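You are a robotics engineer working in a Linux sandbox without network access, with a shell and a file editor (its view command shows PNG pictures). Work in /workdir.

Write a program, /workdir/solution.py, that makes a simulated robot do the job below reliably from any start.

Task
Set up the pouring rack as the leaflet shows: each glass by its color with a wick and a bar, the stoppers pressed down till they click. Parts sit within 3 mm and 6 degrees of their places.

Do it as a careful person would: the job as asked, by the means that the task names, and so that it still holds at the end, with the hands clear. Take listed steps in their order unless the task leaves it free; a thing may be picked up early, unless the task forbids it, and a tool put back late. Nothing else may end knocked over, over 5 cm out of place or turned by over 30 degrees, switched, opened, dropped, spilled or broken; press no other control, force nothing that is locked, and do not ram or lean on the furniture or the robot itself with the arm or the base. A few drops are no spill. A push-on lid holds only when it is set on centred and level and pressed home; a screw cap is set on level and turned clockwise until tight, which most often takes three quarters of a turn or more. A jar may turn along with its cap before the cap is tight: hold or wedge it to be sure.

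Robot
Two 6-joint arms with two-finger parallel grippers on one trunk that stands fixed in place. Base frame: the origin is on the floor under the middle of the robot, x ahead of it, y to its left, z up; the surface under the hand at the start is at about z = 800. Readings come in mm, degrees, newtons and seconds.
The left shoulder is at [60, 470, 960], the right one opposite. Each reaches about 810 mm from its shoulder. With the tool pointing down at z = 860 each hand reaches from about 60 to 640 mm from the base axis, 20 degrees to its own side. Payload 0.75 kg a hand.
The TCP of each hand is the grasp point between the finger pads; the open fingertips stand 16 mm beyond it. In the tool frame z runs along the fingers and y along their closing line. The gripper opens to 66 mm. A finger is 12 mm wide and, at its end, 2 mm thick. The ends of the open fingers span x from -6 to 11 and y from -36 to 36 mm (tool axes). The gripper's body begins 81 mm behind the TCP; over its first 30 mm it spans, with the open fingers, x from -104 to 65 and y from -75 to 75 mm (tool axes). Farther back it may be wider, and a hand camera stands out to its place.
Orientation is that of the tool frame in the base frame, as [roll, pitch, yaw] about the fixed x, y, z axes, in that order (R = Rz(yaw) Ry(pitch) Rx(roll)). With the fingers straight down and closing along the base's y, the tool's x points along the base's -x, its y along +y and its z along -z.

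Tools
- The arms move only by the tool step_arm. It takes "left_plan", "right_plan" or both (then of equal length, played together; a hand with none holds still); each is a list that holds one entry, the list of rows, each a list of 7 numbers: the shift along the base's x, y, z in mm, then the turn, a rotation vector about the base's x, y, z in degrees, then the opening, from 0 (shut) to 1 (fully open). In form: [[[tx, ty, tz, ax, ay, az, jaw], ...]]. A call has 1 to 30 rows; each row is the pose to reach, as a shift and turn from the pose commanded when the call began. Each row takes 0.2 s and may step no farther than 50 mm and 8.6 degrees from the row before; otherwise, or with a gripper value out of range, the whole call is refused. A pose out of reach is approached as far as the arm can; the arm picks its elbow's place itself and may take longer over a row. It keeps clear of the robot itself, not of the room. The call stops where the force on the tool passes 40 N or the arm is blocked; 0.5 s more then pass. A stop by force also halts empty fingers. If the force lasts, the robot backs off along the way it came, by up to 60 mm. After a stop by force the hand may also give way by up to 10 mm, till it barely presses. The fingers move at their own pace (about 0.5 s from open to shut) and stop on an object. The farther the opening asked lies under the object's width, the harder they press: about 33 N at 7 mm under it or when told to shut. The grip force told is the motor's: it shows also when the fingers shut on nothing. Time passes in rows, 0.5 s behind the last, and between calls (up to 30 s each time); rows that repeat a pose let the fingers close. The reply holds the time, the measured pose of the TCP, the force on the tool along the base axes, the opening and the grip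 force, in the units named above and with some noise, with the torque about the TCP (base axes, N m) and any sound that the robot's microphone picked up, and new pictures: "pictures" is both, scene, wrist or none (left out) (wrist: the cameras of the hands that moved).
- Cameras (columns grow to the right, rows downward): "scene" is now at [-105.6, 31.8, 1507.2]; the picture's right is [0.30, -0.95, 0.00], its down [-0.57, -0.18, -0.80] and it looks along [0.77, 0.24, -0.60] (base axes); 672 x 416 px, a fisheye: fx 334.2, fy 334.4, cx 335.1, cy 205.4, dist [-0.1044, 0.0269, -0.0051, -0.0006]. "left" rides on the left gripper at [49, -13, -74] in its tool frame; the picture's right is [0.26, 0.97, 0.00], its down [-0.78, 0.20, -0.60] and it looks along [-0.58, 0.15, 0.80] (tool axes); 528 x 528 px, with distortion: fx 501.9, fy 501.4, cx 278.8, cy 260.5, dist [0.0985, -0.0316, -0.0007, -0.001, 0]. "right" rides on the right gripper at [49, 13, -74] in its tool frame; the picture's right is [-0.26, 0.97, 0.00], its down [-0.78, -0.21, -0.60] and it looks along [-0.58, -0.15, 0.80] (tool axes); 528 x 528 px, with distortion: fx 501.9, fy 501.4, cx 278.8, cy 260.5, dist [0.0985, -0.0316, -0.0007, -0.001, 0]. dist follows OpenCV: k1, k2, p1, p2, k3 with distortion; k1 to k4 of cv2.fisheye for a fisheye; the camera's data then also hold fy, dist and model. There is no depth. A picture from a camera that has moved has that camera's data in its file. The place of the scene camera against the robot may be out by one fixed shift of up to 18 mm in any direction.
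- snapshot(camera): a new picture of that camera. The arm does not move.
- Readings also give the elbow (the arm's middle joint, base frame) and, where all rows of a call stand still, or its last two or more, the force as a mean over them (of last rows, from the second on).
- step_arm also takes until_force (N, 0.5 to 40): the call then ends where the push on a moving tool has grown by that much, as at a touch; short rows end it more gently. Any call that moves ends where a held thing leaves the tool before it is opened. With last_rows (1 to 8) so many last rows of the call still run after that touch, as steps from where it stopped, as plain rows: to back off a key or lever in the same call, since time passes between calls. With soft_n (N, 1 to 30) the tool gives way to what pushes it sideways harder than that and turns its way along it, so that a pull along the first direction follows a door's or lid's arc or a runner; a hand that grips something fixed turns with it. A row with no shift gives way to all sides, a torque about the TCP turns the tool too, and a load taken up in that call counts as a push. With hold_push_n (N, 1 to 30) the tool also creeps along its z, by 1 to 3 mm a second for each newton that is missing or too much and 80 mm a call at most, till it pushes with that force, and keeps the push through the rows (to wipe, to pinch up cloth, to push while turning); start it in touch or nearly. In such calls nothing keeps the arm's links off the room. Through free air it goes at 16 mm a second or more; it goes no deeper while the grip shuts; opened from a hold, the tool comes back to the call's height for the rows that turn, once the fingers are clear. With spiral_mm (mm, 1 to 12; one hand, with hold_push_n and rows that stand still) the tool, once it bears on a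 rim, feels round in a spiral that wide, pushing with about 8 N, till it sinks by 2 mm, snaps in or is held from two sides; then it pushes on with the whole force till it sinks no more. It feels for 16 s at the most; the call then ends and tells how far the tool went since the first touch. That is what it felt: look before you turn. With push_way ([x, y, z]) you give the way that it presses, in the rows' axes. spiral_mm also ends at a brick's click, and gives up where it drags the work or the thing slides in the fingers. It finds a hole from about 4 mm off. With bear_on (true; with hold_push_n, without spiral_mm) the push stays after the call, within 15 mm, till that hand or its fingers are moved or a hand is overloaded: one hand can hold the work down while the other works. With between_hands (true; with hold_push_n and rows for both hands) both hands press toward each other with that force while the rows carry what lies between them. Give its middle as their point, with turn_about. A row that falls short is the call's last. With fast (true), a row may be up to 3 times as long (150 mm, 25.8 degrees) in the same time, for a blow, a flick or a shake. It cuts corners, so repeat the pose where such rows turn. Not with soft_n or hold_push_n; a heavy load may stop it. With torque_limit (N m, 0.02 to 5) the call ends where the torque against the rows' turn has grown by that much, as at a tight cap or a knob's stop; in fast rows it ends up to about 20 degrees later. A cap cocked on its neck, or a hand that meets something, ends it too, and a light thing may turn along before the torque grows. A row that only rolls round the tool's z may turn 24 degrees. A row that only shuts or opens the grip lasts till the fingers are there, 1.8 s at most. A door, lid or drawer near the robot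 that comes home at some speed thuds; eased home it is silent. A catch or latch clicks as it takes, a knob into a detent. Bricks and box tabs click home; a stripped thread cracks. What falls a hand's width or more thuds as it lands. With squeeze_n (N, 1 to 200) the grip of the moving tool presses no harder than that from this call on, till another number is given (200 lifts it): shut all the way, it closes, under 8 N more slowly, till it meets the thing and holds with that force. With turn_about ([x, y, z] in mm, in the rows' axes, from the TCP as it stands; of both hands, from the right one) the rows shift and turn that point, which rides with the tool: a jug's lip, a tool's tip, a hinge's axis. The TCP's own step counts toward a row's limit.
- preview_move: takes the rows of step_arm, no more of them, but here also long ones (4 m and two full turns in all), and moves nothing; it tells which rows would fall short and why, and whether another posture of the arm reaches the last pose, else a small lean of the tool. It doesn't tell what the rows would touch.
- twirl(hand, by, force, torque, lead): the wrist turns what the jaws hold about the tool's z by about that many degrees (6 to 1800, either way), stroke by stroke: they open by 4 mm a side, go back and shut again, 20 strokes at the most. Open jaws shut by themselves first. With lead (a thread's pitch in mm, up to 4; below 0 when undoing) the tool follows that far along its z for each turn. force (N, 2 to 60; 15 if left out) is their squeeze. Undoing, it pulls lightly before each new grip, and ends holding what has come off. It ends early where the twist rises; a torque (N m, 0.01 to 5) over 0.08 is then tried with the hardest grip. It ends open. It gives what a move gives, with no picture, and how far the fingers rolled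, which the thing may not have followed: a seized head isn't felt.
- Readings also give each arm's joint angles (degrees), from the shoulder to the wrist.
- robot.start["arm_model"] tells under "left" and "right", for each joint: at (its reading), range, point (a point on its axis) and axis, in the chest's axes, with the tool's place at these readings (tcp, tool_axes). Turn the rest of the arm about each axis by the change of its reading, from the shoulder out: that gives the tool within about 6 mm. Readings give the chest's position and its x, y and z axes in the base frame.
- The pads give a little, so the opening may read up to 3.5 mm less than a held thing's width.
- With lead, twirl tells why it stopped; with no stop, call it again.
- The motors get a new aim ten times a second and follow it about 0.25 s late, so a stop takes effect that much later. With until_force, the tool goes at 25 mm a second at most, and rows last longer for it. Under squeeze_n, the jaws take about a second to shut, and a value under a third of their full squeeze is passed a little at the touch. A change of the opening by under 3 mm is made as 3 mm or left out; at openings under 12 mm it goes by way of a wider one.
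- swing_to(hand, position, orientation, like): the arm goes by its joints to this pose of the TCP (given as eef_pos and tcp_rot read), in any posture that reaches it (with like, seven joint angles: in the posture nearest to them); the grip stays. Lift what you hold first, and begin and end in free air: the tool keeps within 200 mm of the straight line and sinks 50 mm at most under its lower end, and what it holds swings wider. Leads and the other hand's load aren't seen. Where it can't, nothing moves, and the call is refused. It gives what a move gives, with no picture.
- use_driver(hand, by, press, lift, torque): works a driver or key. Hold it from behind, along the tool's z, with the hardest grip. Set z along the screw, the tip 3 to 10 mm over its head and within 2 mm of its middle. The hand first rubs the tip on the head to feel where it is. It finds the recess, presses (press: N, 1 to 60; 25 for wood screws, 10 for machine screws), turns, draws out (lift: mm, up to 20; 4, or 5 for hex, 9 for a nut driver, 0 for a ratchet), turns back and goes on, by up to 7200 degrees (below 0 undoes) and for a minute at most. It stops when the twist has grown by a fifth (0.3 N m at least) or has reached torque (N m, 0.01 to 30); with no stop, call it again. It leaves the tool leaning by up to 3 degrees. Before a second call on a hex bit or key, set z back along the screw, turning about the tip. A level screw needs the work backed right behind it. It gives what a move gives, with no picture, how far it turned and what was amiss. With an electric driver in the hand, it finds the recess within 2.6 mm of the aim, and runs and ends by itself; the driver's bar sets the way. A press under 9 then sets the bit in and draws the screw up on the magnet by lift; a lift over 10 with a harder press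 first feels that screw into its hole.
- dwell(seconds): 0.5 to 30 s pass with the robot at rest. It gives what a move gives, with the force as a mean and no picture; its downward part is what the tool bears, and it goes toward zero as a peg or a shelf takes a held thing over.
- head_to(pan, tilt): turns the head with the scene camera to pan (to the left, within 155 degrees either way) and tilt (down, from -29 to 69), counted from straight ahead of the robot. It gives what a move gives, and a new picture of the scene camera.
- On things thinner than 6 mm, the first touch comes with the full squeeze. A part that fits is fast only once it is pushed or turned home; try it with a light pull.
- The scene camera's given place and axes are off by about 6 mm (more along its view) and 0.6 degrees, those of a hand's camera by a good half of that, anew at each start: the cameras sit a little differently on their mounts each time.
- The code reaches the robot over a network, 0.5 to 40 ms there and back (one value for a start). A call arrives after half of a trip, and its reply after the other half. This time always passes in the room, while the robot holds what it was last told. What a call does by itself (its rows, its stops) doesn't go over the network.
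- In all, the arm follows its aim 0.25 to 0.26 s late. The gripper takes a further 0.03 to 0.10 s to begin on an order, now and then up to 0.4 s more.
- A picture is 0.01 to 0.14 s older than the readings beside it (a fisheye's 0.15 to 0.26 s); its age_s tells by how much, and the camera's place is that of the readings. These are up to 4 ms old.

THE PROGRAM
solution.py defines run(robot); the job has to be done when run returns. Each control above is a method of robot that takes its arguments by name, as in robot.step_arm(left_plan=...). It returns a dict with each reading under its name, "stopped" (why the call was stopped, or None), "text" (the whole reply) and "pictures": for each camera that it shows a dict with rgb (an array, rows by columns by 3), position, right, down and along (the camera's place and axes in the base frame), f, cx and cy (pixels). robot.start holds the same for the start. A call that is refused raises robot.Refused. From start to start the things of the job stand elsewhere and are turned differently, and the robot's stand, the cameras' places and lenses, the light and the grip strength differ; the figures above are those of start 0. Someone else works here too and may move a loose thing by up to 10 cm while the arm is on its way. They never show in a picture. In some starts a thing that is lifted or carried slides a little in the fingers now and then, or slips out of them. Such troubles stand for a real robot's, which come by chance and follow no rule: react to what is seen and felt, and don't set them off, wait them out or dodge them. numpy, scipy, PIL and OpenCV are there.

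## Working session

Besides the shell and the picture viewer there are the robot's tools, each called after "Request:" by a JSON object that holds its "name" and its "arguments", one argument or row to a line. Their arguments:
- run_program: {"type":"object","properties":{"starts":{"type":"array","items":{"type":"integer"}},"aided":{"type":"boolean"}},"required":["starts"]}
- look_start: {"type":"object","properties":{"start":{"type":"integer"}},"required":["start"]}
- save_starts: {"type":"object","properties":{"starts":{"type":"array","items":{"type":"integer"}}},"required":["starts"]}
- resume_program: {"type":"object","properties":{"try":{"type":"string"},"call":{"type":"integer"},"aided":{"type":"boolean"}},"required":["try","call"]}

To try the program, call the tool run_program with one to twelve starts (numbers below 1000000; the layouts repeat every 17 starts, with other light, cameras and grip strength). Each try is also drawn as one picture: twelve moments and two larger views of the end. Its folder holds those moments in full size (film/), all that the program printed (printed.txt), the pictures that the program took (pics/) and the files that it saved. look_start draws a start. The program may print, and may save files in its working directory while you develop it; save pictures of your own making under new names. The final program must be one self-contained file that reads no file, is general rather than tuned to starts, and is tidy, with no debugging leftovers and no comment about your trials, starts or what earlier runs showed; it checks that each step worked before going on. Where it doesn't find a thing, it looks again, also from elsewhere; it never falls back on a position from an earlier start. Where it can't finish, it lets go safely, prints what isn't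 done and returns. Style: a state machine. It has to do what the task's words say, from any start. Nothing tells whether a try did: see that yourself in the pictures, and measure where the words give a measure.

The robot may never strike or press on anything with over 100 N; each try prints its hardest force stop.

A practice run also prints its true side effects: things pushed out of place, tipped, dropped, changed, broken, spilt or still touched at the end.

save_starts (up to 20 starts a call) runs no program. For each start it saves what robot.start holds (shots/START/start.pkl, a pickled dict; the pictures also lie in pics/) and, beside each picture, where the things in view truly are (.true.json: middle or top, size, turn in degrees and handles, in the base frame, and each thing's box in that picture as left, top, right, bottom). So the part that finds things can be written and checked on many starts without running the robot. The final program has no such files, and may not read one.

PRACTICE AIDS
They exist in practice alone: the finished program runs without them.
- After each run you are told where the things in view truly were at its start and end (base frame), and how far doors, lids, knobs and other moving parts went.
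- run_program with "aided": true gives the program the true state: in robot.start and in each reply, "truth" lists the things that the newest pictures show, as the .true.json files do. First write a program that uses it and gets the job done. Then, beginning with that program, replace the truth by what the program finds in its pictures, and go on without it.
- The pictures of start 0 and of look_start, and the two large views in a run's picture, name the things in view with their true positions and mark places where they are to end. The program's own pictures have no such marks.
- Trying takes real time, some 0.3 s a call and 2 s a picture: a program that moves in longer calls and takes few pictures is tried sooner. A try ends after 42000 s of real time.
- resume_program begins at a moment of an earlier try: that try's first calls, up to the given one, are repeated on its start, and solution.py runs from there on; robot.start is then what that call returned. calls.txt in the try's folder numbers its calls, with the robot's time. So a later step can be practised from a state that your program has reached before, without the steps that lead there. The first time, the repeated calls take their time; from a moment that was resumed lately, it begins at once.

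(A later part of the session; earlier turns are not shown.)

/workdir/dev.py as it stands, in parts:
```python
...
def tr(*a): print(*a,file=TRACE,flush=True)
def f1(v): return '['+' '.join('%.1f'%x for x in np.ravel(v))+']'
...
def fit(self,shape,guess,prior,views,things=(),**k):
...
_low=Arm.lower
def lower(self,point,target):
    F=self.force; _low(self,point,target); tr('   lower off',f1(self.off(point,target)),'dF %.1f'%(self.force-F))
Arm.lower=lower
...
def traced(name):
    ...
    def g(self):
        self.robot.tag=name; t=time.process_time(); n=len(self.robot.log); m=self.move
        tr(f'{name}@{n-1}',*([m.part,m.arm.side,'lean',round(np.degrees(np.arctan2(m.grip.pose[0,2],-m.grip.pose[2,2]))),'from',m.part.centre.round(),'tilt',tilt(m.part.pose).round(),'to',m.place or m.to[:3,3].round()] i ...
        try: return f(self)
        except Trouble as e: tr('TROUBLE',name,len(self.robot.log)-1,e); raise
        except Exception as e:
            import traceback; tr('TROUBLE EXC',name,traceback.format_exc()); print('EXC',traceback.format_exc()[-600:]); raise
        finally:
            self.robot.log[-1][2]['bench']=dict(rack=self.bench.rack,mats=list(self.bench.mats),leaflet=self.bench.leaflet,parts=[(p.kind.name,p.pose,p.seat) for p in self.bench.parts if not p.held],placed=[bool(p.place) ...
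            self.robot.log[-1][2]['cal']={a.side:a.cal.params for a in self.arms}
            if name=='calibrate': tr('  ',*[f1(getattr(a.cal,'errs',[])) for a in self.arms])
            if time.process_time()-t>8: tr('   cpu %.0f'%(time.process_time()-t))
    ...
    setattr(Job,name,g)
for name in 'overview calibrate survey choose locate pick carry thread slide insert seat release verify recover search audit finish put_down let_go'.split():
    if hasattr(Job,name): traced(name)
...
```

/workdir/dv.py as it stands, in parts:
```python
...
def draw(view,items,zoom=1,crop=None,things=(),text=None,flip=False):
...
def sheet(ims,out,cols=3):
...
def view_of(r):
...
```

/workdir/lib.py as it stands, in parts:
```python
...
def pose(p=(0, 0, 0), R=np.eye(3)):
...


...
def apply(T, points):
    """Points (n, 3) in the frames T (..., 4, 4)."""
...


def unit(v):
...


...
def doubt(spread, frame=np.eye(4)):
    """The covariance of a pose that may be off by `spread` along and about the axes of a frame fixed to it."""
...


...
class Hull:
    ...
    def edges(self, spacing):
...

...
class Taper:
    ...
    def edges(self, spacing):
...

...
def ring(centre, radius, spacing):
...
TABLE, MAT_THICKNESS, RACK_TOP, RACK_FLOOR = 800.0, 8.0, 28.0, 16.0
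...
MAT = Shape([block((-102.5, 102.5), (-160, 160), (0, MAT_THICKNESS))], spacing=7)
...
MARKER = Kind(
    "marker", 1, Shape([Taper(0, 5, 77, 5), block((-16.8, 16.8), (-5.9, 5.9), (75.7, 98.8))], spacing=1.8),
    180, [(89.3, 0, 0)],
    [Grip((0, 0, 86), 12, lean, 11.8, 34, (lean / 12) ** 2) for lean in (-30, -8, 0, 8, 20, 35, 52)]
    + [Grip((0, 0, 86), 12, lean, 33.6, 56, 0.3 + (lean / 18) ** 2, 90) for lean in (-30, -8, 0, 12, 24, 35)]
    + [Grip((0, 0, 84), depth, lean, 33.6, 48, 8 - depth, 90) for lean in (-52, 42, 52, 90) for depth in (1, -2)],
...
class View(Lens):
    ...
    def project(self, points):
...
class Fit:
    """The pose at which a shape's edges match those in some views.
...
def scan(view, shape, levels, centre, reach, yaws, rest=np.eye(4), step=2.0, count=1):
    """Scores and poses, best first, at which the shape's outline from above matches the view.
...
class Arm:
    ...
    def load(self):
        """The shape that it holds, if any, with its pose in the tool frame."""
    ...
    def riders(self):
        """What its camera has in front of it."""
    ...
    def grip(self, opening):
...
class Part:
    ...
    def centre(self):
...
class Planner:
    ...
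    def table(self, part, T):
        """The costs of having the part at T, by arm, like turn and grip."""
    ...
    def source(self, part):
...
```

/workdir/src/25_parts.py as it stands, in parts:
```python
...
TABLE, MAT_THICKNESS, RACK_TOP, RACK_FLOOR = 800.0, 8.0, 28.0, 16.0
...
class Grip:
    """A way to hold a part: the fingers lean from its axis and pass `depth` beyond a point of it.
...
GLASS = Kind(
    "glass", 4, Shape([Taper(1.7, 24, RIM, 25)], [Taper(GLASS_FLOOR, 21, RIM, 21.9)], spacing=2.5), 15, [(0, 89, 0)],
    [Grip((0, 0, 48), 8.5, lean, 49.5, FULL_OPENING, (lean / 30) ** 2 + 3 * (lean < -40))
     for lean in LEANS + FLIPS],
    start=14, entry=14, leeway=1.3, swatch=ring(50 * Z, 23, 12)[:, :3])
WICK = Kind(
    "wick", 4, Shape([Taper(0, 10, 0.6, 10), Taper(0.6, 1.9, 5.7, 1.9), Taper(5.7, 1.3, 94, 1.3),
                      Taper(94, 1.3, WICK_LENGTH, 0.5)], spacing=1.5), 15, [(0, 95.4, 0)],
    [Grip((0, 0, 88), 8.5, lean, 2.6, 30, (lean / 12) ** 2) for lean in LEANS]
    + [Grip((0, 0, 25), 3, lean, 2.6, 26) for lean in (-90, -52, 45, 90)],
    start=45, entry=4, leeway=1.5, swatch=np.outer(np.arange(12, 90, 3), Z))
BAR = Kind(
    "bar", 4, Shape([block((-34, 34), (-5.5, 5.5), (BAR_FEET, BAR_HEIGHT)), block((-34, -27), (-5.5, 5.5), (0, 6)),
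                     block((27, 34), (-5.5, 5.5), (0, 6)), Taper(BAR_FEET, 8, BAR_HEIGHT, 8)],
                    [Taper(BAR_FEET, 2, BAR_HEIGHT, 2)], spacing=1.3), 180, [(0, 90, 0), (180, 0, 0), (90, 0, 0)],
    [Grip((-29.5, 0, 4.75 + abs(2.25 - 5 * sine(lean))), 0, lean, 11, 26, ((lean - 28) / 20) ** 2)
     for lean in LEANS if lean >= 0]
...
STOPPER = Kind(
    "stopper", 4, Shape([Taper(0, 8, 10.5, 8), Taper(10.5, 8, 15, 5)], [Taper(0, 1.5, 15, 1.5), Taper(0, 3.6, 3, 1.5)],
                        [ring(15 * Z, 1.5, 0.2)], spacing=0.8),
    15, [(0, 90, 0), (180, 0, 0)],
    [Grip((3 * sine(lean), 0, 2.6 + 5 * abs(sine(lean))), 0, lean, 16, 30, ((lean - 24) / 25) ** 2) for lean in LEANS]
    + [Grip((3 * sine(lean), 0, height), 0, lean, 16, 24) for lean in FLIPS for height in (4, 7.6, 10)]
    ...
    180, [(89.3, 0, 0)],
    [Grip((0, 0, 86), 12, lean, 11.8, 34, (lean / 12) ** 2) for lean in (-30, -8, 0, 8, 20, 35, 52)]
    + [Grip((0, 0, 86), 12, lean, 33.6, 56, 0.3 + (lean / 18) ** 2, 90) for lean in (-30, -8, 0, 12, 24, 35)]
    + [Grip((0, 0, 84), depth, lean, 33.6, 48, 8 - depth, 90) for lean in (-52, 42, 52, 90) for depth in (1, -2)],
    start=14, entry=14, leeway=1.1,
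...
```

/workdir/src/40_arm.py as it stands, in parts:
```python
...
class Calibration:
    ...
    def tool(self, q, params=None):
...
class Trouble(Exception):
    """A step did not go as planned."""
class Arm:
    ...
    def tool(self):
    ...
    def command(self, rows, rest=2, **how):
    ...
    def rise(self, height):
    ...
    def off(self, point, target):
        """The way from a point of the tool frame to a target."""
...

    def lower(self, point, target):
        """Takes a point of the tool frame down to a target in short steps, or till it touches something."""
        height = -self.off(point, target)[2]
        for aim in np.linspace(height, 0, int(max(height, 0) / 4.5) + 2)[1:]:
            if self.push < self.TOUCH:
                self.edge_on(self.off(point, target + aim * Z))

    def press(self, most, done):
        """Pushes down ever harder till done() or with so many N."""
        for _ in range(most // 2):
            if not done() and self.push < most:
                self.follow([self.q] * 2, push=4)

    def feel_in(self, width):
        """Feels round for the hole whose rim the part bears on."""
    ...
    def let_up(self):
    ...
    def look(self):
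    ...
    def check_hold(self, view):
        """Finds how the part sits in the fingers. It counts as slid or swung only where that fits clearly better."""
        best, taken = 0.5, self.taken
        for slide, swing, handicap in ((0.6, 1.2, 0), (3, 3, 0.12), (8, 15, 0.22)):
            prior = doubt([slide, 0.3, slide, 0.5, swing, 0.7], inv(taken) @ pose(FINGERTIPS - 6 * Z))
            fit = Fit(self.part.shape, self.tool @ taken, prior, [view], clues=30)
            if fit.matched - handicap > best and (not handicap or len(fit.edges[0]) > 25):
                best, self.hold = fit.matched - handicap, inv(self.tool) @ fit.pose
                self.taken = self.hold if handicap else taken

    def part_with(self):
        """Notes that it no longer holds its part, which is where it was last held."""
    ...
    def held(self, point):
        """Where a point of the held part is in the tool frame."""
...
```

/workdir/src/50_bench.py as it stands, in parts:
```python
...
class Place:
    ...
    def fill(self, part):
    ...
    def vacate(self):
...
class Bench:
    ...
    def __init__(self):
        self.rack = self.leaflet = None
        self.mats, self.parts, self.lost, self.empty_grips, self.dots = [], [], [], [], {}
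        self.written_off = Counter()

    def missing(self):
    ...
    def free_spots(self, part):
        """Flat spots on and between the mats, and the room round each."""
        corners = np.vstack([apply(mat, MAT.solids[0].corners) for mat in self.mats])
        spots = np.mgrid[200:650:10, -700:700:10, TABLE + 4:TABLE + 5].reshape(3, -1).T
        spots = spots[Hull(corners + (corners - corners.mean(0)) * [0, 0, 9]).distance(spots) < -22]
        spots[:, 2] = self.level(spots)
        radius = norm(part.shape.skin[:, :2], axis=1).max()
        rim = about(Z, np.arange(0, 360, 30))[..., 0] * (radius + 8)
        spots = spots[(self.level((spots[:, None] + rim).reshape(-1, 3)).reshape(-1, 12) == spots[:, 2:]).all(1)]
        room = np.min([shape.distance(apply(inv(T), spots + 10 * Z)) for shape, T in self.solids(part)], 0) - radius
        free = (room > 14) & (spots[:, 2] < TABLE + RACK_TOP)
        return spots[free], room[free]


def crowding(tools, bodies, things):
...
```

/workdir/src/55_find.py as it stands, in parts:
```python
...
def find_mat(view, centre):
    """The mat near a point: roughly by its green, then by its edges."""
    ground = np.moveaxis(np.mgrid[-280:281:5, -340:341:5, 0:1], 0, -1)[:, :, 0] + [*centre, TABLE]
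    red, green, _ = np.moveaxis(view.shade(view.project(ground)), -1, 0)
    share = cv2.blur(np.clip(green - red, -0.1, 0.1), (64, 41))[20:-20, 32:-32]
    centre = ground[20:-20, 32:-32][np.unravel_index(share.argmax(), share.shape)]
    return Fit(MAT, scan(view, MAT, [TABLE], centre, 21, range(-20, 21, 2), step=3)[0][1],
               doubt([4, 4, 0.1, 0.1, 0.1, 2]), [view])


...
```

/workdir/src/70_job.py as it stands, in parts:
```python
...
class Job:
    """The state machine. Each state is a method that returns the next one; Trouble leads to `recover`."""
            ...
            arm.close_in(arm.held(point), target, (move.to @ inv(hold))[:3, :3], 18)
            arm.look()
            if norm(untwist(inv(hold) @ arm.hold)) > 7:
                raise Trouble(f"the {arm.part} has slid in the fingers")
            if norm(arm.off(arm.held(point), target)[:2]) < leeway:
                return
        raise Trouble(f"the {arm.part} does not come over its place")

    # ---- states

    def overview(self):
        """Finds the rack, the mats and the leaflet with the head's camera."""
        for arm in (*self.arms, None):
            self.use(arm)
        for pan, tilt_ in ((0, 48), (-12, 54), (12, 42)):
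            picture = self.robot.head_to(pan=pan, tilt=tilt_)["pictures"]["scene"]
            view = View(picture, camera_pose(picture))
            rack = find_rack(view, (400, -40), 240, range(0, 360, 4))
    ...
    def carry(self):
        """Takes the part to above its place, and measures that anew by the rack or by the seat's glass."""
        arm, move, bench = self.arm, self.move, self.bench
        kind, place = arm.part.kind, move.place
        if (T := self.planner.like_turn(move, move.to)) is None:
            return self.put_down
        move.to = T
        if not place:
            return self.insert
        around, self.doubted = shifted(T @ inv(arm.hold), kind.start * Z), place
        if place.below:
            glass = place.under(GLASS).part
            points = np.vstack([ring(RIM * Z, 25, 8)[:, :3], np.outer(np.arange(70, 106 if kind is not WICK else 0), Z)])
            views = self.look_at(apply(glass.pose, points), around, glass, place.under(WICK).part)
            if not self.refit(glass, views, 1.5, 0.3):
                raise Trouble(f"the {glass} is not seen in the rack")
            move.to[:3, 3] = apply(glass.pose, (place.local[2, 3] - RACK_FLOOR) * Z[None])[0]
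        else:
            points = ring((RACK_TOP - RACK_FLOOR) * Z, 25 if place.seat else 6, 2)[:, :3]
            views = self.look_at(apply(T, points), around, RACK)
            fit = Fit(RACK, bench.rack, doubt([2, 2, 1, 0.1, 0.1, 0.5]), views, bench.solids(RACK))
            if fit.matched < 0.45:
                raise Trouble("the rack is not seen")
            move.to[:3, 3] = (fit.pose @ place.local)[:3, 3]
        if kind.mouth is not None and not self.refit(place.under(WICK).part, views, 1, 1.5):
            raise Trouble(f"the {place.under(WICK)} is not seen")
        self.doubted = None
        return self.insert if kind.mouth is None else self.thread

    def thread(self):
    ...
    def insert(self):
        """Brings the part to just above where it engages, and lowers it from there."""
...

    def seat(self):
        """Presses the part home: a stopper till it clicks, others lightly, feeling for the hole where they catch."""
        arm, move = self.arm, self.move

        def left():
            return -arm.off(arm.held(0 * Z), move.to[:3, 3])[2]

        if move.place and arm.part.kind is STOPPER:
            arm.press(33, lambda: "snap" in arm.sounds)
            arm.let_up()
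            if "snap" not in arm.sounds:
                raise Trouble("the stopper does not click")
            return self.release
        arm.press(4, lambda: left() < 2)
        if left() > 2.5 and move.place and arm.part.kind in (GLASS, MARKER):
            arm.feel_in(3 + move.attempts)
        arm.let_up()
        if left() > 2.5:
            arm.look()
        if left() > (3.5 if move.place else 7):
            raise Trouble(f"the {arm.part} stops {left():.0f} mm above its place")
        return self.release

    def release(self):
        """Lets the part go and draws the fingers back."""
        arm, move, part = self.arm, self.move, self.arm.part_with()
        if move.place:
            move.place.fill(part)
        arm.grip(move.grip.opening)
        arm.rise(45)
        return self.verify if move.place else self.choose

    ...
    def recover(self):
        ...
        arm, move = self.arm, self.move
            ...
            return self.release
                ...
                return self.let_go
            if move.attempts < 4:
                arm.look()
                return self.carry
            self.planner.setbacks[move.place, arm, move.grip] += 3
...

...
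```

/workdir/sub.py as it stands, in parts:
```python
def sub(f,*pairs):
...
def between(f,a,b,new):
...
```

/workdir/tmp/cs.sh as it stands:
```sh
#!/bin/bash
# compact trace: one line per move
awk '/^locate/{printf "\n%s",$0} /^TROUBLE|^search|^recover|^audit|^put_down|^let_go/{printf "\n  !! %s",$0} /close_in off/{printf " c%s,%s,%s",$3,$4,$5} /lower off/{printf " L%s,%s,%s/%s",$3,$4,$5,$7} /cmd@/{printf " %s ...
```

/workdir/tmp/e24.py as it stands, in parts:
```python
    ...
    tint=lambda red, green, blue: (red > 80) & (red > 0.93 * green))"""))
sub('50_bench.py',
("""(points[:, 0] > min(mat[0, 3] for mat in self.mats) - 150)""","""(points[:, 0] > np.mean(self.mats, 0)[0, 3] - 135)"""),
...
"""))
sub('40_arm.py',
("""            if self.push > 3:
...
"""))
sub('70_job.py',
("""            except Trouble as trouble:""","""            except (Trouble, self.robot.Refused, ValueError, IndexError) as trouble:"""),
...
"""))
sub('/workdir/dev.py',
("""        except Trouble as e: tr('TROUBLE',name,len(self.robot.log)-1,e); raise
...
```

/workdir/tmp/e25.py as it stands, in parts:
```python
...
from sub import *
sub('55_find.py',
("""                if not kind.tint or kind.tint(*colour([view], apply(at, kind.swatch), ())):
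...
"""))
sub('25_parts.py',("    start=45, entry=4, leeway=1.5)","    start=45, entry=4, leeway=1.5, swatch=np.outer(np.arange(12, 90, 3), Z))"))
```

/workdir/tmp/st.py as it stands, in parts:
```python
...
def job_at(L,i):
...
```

```bash
cd /workdir; python3 - <<'E'
from sub import *
sub('55_find.py',("""    return Fit(MAT, scan(view, MAT, [TABLE], centre, 21, range(-20, 21, 2), step=3)[0][1],
               doubt([4, 4, 0.1, 0.1, 0.1, 2]), [view])
""","""    guesses = [scan(view, MAT, [TABLE], centre + aside * Y, 21, range(-20, 21, 2), step=3)[0] for aside in (-42, 0, 42)]
    return Fit(MAT, max(guesses, key=lambda guess: guess[0])[1], doubt([4, 4, 0.1, 0.1, 0.1, 2]), [view])
"""))
sub('/workdir/dev.py',("'lean',round(np.degrees(np.arctan2(m.grip.pose[0,2],-m.grip.pose[2,2])))","'w%.0f lean'%m.grip.width,round(np.degrees(np.arctan2(m.grip.pose[2,0],-m.grip.pose[2,2])))"))
E
python3 build.py rec.py dev.py; cd tmp; export OMP_NUM_THREADS=1 OPENBLAS_NUM_THREADS=1; cat > mk.py <<'E'
from st import *
import glob
np.set_printoptions(precision=1)
G=MARKER.grips; print([(round(g.width),round(np.degrees(np.arctan2(g.pose[2,0],-g.pose[2,2])))) for g in G[:13]])
for s in (36,37,39,42,43,44,46,49,50,51,52):
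    L=load(f'025_start{s}'); i=[i for i,x in enumerate(L) if x[3]=='pick' and x[2].get('held')=='marker'][0]
    j=max(k for k in range(i) if L[k][3]=='verify'); J=job_at(L,j); m=[p for p in J.bench.parts if p.kind is MARKER][0]; pl=J.steps[-1][0]
    src=J.planner.source(m).min(1); tg=J.planner.table(m,J.bench.rack@pl.local).min(1); r=L[i][2]; H=inv(r['hold'])
    f=lambda a:' '.join('%3.0f'%x if np.isfinite(x) else '  -' for x in a[:13])
    print(s,J.bench.rack[:2,3].round(),m.centre[:2].round(),'used',r['width'],round(np.degrees(np.arctan2(H[2,0],-H[2,2]))))
    print('    L',f(tg[0]),'  R',f(tg[1]),' srcR',f(src[1]))
E
python3 mk.py
```

```text
[(12, -30), (12, -8), (12, 0), (12, 8), (12, 20), (12, 35), (12, 52), (34, -30), (34, -8), (34, 0), (34, 12), (34, 24), (34, 35)]
36 [369.  22.] [ 374. -258.] used 10.8 9
    L   0   0   0   0   0   0   -   0   0   0   0   0   0   R   0   1   -   1   0   0   -   0   -   -   1   0   0  srcR   1   0   0   0   0   0   -   0   0   0   0   0   0
37 [374.  21.] [ 351. -162.] used 32.8 12
    L   0   0   0   0   0   0   -   0   0   0   0   0   0   R   0   -   -   -   0   0   -   1   -   -   2   0   0  srcR   0   0   0   0   0   0   0   0   0   0   0   0   -
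39 [433.  20.] [ 485. -107.] used 10.8 19
    L   0   -   -   2   0   0   -   0   -   -   1   0   0   R   0   -   -   -   1   0   -   1   -   -   -   1   0  srcR   0   1   1   0   0   0   1   0   0   1   -   2   1
42 [398. -37.] [ 464. -431.] used 10.9 0
    L   0   -   -   -   0   0   -   1   -   -   -   1   0   R   0   0   1   0   0   0   -   0   0   1   0   0   0  srcR   0   0   0   0   0   0   0   0   0   0   0   0   0
43 [444. -86.] [ 539. -241.] used 10.6 0
    L   -   -   -   -   -   1   -   -   -   -   -   -   -   R   0   0   0   0   0   0   -   0   0   0   0   0   0  srcR   0   0   0   0   0   0   -   0   0   0   0   0   0
44 [433.  -7.] [ 446. -174.] used 32.8 11
    L   0   -   -   -   1   0   -   1   -   -   -   -   1   R   0   -   -   -   0   0   -   0   -   -   1   0   0  srcR   0   0   0   0   0   0   0   0   0   0   0   0   0
46 [454. -42.] [ 425. -454.] used 32.9 12
    L   1   -   -   -   -   0   -   -   -   -   -   -   1   R   0   1   -   1   0   0   -   0   1   -   1   0   0  srcR   1   0   0   0   0   0   -   0   0   0   0   0   0
49 [443. -40.] [ 421. -192.] used 10.7 8
    L   1   -   -   -   1   0   -   1   -   -   -   -   1   R   0   1   -   0   0   0   -   0   1   -   0   0   0  srcR   0   0   0   0   0   0   0   0   0   0   0   0   1
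50 [374. -79.] [ 332. -368.] used 10.8 0
    L   1   -   -   -   -   0   -   -   -   -   -   -   -   R   0   0   0   0   0   0   -   0   0   0   0   0   0  srcR   1   0   0   0   0   0   1   0   0   0   0   0   0
51 [410.  18.] [ 410. -230.] used 32.6 24
    L   0   1   -   0   0   0   -   0   1   -   0   0   0   R   0   -   -   -   0   0   -   1   -   -   -   1   0  srcR   0   0   0   0   0   0   1   0   0   0   0   0   0
52 [350. -82.] [ 400. -537.] used 10.8 1
    L   0   -   -   -   1   0   -   -   -   -   -   -   1   R   0   0   0   0   0   0   -   0   0   0   0   0   0  srcR   1   0   0   0   0   0   2   0   0   0   0   0   0
```

```bash
cd /workdir; cat > tmp/e26.py <<'E'
import sys; sys.path.insert(0,'/workdir')
from sub import *
sub('25_parts.py',
("""    [Grip((0, 0, 86), 12, lean, 11.8, 34, (lean / 12) ** 2) for lean in (-30, -8, 0, 8, 20, 35, 52)]
    + [Grip((0, 0, 86), 12, lean, 33.6, 56, 0.3 + (lean / 18) ** 2, 90) for lean in (-30, -8, 0, 12, 24, 35)]
""","""    [Grip(MARKER_HEAD, 12, lean, 11.8, 34, fault)
     for lean, fault in ((-30, 5), (-15, 1), (-8, 0), (0, 0), (8, 1.5), (20, 7), (35, 9), (52, 12))]
    + [Grip(MARKER_HEAD, 12, lean, 33.6, 56, fault, 90)
       for lean, fault in ((-30, 5), (-15, 1), (-8, 0), (0, 0), (12, 0), (19, 0.5), (24, 2), (35, 8))]
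"""),
("""SEATS = {"teal\"""","""MARKER_HEAD = 86 * Z
SEATS = {"teal\""""))
sub('40_arm.py',
("""        best, taken = 0.5, self.taken
""","""        best, least, taken = 0.5, 0, self.taken
"""),
("""            if fit.matched - handicap > best and (not handicap or len(fit.edges[0]) > 25):
                best, self.hold = fit.matched - handicap, inv(self.tool) @ fit.pose
                self.taken = self.hold if handicap else taken
""","""            hits = fit.matched * len(fit.edges[0])
            if fit.matched - handicap > best and hits > least:
                best, self.hold = fit.matched - handicap, inv(self.tool) @ fit.pose
                self.taken = self.hold if handicap else taken
            least = max(least, hits, 18)
"""),
("""        for _ in range(most // 2):
            if not done()""","""        for _ in range(most // 2 + 1):
            if not done()"""))
sub('50_bench.py',
("""        self.mats, self.parts, self.lost, self.empty_grips, self.dots = [], [], [], [], {}
        self.written_off = Counter()
""","""        self.mats, self.parts, self.lost, self.empty_grips, self.uneven = [], [], [], [], []
        self.dots, self.written_off = {}, Counter()
"""),
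("""        free = (room > 14) & (spots[:, 2] < TABLE + RACK_TOP)
""","""        free = (room > 14) & (spots[:, 2] < TABLE + RACK_TOP)
        for spot in self.uneven:
            free &= norm(spots - spot, axis=1) > 45
"""))
sub('70_job.py',
("""        return self.insert if kind.mouth is None else self.thread
""","""        return self.probe if kind is MARKER else self.insert if kind.mouth is None else self.thread
"""),
("""    def seat(self):
""",'''    def probe(self):
        """Tries the marker's foot on its hole till it goes in, and then keeps its head over the hole.

        It swings in the fingers too easily to be slid over the rack. Later tries go a little to either side.
        """
        arm, floor = self.arm, self.move.to[:3, 3]
        for aside in (0, 0, 0, 1.2, -1.2, 0, 2.2, -2.2):
            aim = floor + aside * unit(np.cross(arm.tool[:3, 1], Z))
            self.steer(0 * Z, aim + MARKER.entry * Z, MARKER.leeway)
            arm.lower(arm.held(0 * Z), aim + 8 * Z, step=3.2)
            arm.lower(arm.held(MARKER_HEAD), floor + MARKER_HEAD, step=3.2)
            if self.left() < 6.5:
                return self.seat
        raise Trouble("the marker does not go into its hole")

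    def seat(self):
'''),
("""    # ---- states
""",'''    def left(self):
        """How far the held part still has to sink."""
        return -self.arm.off(self.arm.held(0 * Z), self.move.to[:3, 3])[2]

    # ---- states
'''))
between('70_job.py','''        """Presses the part home: a stopper''','''    def release(self):''','''        """Presses a stopper till it clicks. Other parts have to be down; a glass that catches feels for its seat."""
        arm, move, kind = self.arm, self.move, self.arm.part.kind
        if move.place and kind is STOPPER:
            arm.press(33, lambda: "snap" in arm.sounds)
            arm.let_up()
            if "snap" not in arm.sounds:
                raise Trouble("the stopper does not click")
            return self.release
        arm.press(3 if kind is WICK else 4, lambda: self.left() < 2)
        if self.left() > 2.5 and move.place and kind is GLASS:
            arm.feel_in(3 + move.attempts)
        arm.let_up()
        if self.left() > 2.5:
            arm.look()
        if self.left() > (3.5 if move.place and kind in (GLASS, BAR) else 6.5):
            if not move.place:
                self.bench.uneven.append(move.to[:3, 3])
            raise Trouble(f"the {arm.part} stops {self.left():.0f} mm above its place")
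        return self.release

''')
sub('70_job.py',
("""            if move.attempts < 4:
                arm.look()
""","""            if move.attempts < 4 and (move.place or self.failed != self.seat):
                arm.look()
"""))
sub('40_arm.py',
("""    def lower(self, point, target):""","""    def lower(self, point, target, step=4.5):"""),
("""int(max(height, 0) / 4.5) + 2""","""int(max(height, 0) / step) + 2"""))
sub('/workdir/dev.py',("""def lower(self,point,target):
    F=self.force; _low(self,point,target);""","""def lower(self,point,target,**k):
    F=self.force; _low(self,point,target,**k);"""),("thread slide insert seat","thread slide insert probe seat"))
E
python3 tmp/e26.py; cat > exp_marker.py <<'E'
# dev experiment: marker only, again and again
CYCLES=16
_init=Job.__init__
def init(self,robot):
    _init(self,robot); self.steps=self.steps[-1:]; self.cycle=0; self.PATIENCE=40; self.TIME_LIMIT=1e5; self.rng=np.random.default_rng(1)
Job.__init__=init
def truth(self):
    rack=[x for x in self.robot.log[0][2]['truth'] if x['name']=='pouring rack'][0]
    for x in self.robot.log[-1][2].get('truth',[]):
        if 'marker' in x['name']: return '%s t%s'%((np.array(x['centre'])-[*rack['centre'][:2],865]).astype(int),x['tilt'])
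def release(self):
    arm,move=self.arm,self.move; how=self.cycle%3; before=truth(self); F=arm.push
    top=arm.off(arm.held(MARKER_HEAD),move.to[:3,3]+MARKER_HEAD)
    part=arm.part_with()
    if move.place: move.place.fill(part)
    if how==1: arm.command([np.zeros(6)],rest=5,squeeze_n=2)
    if how==2: arm.grip(arm.width+3.2)
    mid=truth(self)
    arm.opening=move.grip.opening; arm.command([np.zeros(6)]); after=truth(self)
    if how==1: arm.command([np.zeros(6)],rest=0,squeeze_n=200)
    arm.rise(45)
    pecks=sum(1 for k,x in enumerate(self.robot.log[self.n0:]) if x[0]=='snapshot' and x[3]=='probe')
    tr('EXP',self.cycle,'how',how,arm.side[0],'w%.0f'%move.grip.width,round(np.degrees(np.arctan2(move.grip.pose[2,0],-move.grip.pose[2,2]))),'looks',pecks,'pecks',PECKS[0],'top',f1(top),'F %.1f'%F,'|',before,'|',mid,'|',after,'|',truth(self))
    return self.verify if move.place else self.choose
release.__name__='release'; Job.release=release; traced('release')
PECKS=[0]; _steer=Job.steer
def steer(self,*a): PECKS[0]+=1; return _steer(self,*a)
Job.steer=steer
_choose=Job.choose
def choose(self):
    place=self.steps[0][0]; self.n0=len(self.robot.log); PECKS[0]=0
    if place.part or self.failed==self.verify: self.cycle+=1; self.failed=None
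    if self.cycle>=CYCLES: return self.finish
    place.vacate()
    for arm in self.arms:
        for g in MARKER.grips: self.planner.setbacks[place,arm,g]=self.rng.uniform(0,2.5)
    return _choose(self)
choose.__name__='choose'; Job.choose=choose
E
python3 build.py rec.py dev.py exp_marker.py
```

```text
(no output)
```

Request:
{"name": "run_program", "arguments": {
  "starts": [39],
  "aided": true
}}

```text
start 39: the program ran to its end; ended at 1331 s after 1050 calls; force stops 0; side effects: none; picture: runs/026_start39/film.png
truly, at the start (base frame, mm): pouring rack middle [430.0, 20.0, 814.0], turned -90.0 degrees; pink votive glass middle [513.0, 178.0, 841.0], turned -47.0 degrees; votive wick middle [371.0, 427.0, 857.0], turned -87.0 degrees; wick bar middle [460.0, -175.0, 814.0], turned -9.0 degrees; teal votive glass middle [486.0, 448.0, 841.0], turned -152.0 degrees; votive wick middle [375.0, 349.0, 857.0], turned -87.0 degrees; wick bar middle [454.0, -221.0, 814.0], turned -172.0 degrees; yellow votive glass middle [461.0, 280.0, 841.0], turned 151.0 degrees; votive wick middle [380.0, 271.0, 857.0], turned -87.0 degrees; wick bar middle [479.0, -292.0, 814.0], turned -3.0 degrees; purple votive glass middle [470.0, 354.0, 841.0], turned -87.0 degrees; wick bar middle [474.0, -367.0, 814.0], turned 163.0 degrees; scent marker middle [484.0, -106.0, 849.0], turned 124.0 degrees; wick stopper middle [329.0, -101.0, 807.0], turned 36.0 degrees; wick stopper middle [335.0, -226.0, 815.0], turned 131.0 degrees; wick stopper middle [366.0, -304.0, 815.0], turned -140.0 degrees
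truly, at the end (base frame, mm): pouring rack middle [430.0, 20.0, 814.0], turned -90.0 degrees; pink votive glass middle [513.0, 178.0, 841.0], turned -47.0 degrees; votive wick middle [371.0, 427.0, 857.0], turned -87.0 degrees; wick bar middle [460.0, -175.0, 814.0], turned -9.0 degrees; teal votive glass middle [486.0, 448.0, 841.0], turned -152.0 degrees; votive wick middle [375.0, 349.0, 857.0], turned -87.0 degrees; wick bar middle [454.0, -221.0, 814.0], turned -172.0 degrees; yellow votive glass middle [461.0, 280.0, 841.0], turned 151.0 degrees; votive wick middle [380.0, 271.0, 857.0], turned -87.0 degrees; wick bar middle [479.0, -292.0, 814.0], turned -3.0 degrees; purple votive glass middle [470.0, 354.0, 841.0], turned -87.0 degrees; votive wick middle [384.0, 193.0, 857.0], turned -87.0 degrees; wick bar middle [474.0, -367.0, 814.0], turned 163.0 degrees; scent marker middle [431.0, 21.0, 866.0], turned 90.0 degrees; wick stopper middle [329.0, -101.0, 807.0], turned 36.0 degrees; wick stopper middle [376.0, -391.0, 815.0], turned -137.0 degrees
probe: the marker has slid in the fingers
probe: the marker does not go into its hole
The rack is set up.
calls 1051 cpu 64 MB 181
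```

```bash
cd /workdir/tmp; grep -h "^EXP\|^TROUBLE" ../runs/026_start39/trace.txt | cut -c1-170; bash cs.sh ../runs/026_start39 | grep -B1 -A1 TROUBLE | cut -c1-700
```

```text
EXP 0 how 0 r w34 24 looks 10 pecks 4 top [0.0 -0.6 0.1] F 0.3 | [0 1 1] t1 | [0 1 1] t1 | [0 0 1] t1 | [0 0 1] t1
EXP 1 how 1 l w34 19 looks 1 pecks 1 top [0.1 -0.4 0.6] F 0.6 | [0 0 1] t0 | [0 1 1] t1 | [1 1 1] t1 | [0 1 1] t0
EXP 2 how 2 l w34 19 looks 2 pecks 1 top [0.1 0.4 0.5] F 1.6 | [ 0 -1  1] t0 | [ 1 -1  1] t1 | [ 1 -1  1] t0 | [ 1 -1  1] t0
EXP 3 how 0 l w34 19 looks 2 pecks 1 top [-0.4 0.2 -0.6] F 0.1 | [0 0 1] t0 | [0 0 1] t0 | [ 0 -1  1] t1 | [0 1 1] t1
EXP 4 how 1 l w34 19 looks 1 pecks 1 top [-0.4 -0.3 0.4] F 1.5 | [0 0 1] t0 | [0 1 1] t0 | [0 0 1] t0 | [0 1 1] t0
EXP 5 how 2 l w34 12 looks 2 pecks 1 top [-0.6 -0.5 0.1] F 0.6 | [1 0 1] t1 | [-1  0  1] t1 | [1 1 1] t1 | [0 1 1] t0
EXP 6 how 0 l w34 12 looks 2 pecks 2 top [0.0 0.6 -1.9] F 0.8 | [0 0 3] t1 | [0 0 3] t1 | [1 0 1] t1 | [1 0 1] t0
EXP 7 how 1 l w12 -15 looks 3 pecks 2 top [-0.9 1.3 -1.8] F -0.2 | [1 0 1] t0 | [1 0 1] t0 | [ 1 -1  1] t0 | [ 1 -1  1] t0
EXP 8 how 2 l w34 19 looks 3 pecks 2 top [-0.2 -0.3 -0.3] F -0.2 | [0 0 1] t1 | [-1  0  1] t1 | [ 0 -1  1] t1 | [-1  0  1] t1
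TROUBLE probe 607 the marker has slid in the fingers
TROUBLE probe 688 the marker does not go into its hole
EXP 9 how 0 l w34 19 looks 19 pecks 17 top [1.0 1.0 -0.4] F 0.8 | [ 0 -1  1] t1 | [ 0 -1  1] t1 | [1 0 1] t1 | [ 0 -1  1] t1
EXP 10 how 1 l w34 12 looks 7 pecks 3 top [0.3 0.3 -0.5] F 0.0 | [0 0 2] t0 | [0 0 1] t0 | [ 1 -1  1] t2 | [0 0 1] t1
EXP 11 how 2 l w34 19 looks 1 pecks 1 top [-0.2 -1.0 0.1] F 0.8 | [0 1 1] t0 | [0 1 1] t0 | [0 1 1] t1 | [0 0 1] t0
EXP 12 how 0 l w34 19 looks 2 pecks 1 top [0.3 -0.3 0.6] F 0.6 | [0 1 0] t0 | [0 1 0] t0 | [-1  0  1] t1 | [-1  0  1] t1
EXP 13 how 1 l w34 12 looks 2 pecks 1 top [-0.4 -0.1 -0.3] F -0.0 | [0 0 1] t0 | [1 0 1] t0 | [1 0 1] t0 | [0 1 1] t1
EXP 14 how 2 l w34 19 looks 3 pecks 2 top [-0.3 -0.4 0.2] F -1.5 | [0 0 1] t0 | [0 1 1] t0 | [0 1 0] t0 | [0 1 0] t0
EXP 15 how 0 l w34 19 looks 1 pecks 1 top [-0.2 -0.5 -0.9] F -0.2 | [0 0 2] t0 | [0 0 2] t0 | [0 1 0] t0 | [1 1 1] t0
@564 marker left w34 lean 19 to marker c1.2,-1.5,-0.4 c1.4,1.2,-0.3 c1.7,0.8,-0.2 c-0.2,-0.4,-1.1 L-0.3,-0.9,-3.6/3.4 L-1.6,-0.5,-11.3/2.0 c-0.1,0.2,0.9
  !! TROUBLE probe 607 the marker has slid in the fingers
  !! recover@607 c0.6,0.1,1.3 L-0.2,0.7,-1.8/5.1 L0.6,0.6,-9.8/0.0 c0.4,-0.4,0.2 L-0.5,0.5,-1.9/3.8 L0.2,0.3,-9.9/0.0 c0.4,1.2,-0.1 c-0.9,0.7,-0.8 L-1.0,0.6,-2.0/3.5 L-1.2,0.5,-10.0/0.0 c-0.1,0.4,0.3 L-0.8,-0.0,-2.1/4.4 L0.8,-0.9,-10.1/0.0 c0.5,-0.5,-0.4 L-0.6,1.4,-2.3/3.1 L-1.5,1.6,-10.3/3.1 c0.8,-0.9,-0.1 L-0.7,0.4,-2.4/2.8 L-0.2,0.3,-10.3/1.1 c0.6,0.1,-0.2 L-0.3,1.3,-1.9/4.2 L3.0,0.6,-9.9/0.0 c0.2,1.0,-0.6 L-0.4,0.7,-2.5/2.3 L-3.2,-0.2,-10.4/4.2
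  !! TROUBLE probe 688 the marker does not go into its hole
  !! recover@688 c0.8,0.5,-0.3 L-1.7,1.6,-2.1/6.3 L-1.3,1.5,-10.1/0.0 c1.2,-0.2,-0.7 L-0.6,2.4,-2.0/2.3 L-0.3,2.1,-9.8/4.8 c0.6,-0.5,0.3 L-0.8,0.6,-1.8/4.9 L0.4,-0.0,-9.7/0.0 c0.4,0.2,-1.0 L-1.0,1.1,-1.7/7.1 L1.1,0.8,-9.7/0.0 c-0.3,-0.2,-0.2 L-0.9,-0.3,-3.2/3.2 L-2.2,-0.6,-11.2/0.0 c0.4,0.3,-0.2 L-0.9,0.5,-3.3/5.4 L-0.2,-0.2,-11.2/0.0 c0.2,1.0,-0.4 L0.4,1.3,-0.4/0.1 L1.0,1.0,-0.4/0.4 V0.89/0.80:-0.3,-1.1,-1.3,0.2,-0.6,-0.9
```

```bash
cd /workdir/tmp; export OMP_NUM_THREADS=1 OPENBLAS_NUM_THREADS=1; grep "hold@\(5[89]\|6\|7[0-5]\)" ../runs/026_start39/trace.txt | tr -s ' ' | paste - - - | cut -c1-200; cat > pk.py <<'E'
from st import *
L=load(sys.argv[1]); ims=[]
for i in map(int,sys.argv[2].split(',')):
    r=L[i][2]; v=view_of(r); v.riders=v.riders[:1]; T=r['tool']@r['hold']; R=[T_ for x in L[:i+1] for nm,T_,m in x[2].get('fits',[]) if nm=='rack'][-1]
    x=[x for x in r['truth'] if 'marker' in x['name']][0]; c=v.project(apply(T,np.array([[0,0,20.]])))[0]
    ims.append(draw(v,[(MARKER.shape,T),(ring(28*Z,5.75,1.5),R)],3,(c,55),text=f'{i} t{x["tilt"]}'))
    ims.append(draw(v,[],3,(c,55)))
sheet(ims,'a.png',4)
E
python3 pk.py 026_start39 $(grep -o "hold@\(59[0-9]\|6[0-3][0-9]\|74[0-9]\)" ../runs/026_start39/trace.txt | cut -d@ -f2 | sed -n '1p;2p;6p;7p;8p;$p' | paste -sd,)
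```

```text
 hold@582 [1.9 -0.0 0.2 0.0 1.2 0.1] w 32.9 	 hold@584 [1.9 0.0 0.1 -0.1 1.2 0.0] w 32.9 	 hold@586 [1.8 0.0 0.2 -0.0 1.2 0.1] w 32.9 
 hold@592 [1.9 -0.0 0.2 0.1 1.2 0.2] w 32.9 	 hold@597 [1.9 -0.0 0.1 -0.1 1.2 0.2] w 32.9 	 hold@607 [0.6 0.0 0.2 -0.0 -7.5 0.3] w 32.8 SLIDE
 hold@609 [0.6 0.0 0.1 -0.0 -7.6 0.4] w 32.8 	 hold@611 [0.6 0.0 0.1 -0.0 -7.5 0.4] w 32.8 	 hold@613 [-0.5 -0.0 2.8 -0.1 -7.3 1.0] w 32.8 SLIDE
 hold@619 [-0.5 -0.0 2.8 -0.1 -7.3 1.0] w 32.8 	 hold@627 [-0.5 -0.0 2.8 -0.1 -7.3 1.1] w 32.8 	 hold@635 [-0.5 -0.0 2.8 -0.1 -7.3 1.1] w 32.8 
 hold@640 [-0.5 -0.0 2.8 -0.1 -7.3 1.1] w 32.8 	 hold@649 [-0.4 -0.0 2.8 -0.1 -7.3 1.1] w 32.8 	 hold@657 [-0.3 -0.0 2.8 -0.1 -7.2 1.1] w 32.8 
 hold@667 [-0.2 -0.0 2.8 -0.1 -7.1 1.0] w 32.8 	 hold@676 [-0.2 -0.0 2.8 -0.1 -7.1 1.0] w 32.8 	 hold@684 [-0.1 -0.0 2.8 -0.1 -7.0 1.1] w 32.8 
 hold@690 [0.2 -0.0 2.8 -0.1 -6.8 1.1] w 32.8 	 hold@692 [0.2 -0.0 2.8 -0.1 -6.8 1.1] w 32.8 	 hold@694 [0.2 -0.0 2.8 -0.2 -6.8 1.1] w 32.8 
 hold@700 [0.2 -0.0 2.8 -0.2 -6.8 1.1] w 32.8 	 hold@708 [0.4 -0.0 2.9 -0.2 -6.5 1.1] w 32.8 	 hold@718 [0.6 -0.0 3.1 -0.2 -6.2 1.1] w 32.8 
 hold@726 [0.6 -0.0 3.1 -0.2 -6.3 1.1] w 32.8 	 hold@735 [1.5 -0.0 1.9 -0.2 -6.4 1.2] w 32.8 SLIDE	 hold@743 [1.5 -0.0 1.9 -0.1 -6.4 1.2] w 32.8 
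 hold@751 [1.5 -0.0 1.8 -0.1 -6.3 1.3] w 32.8 		
```

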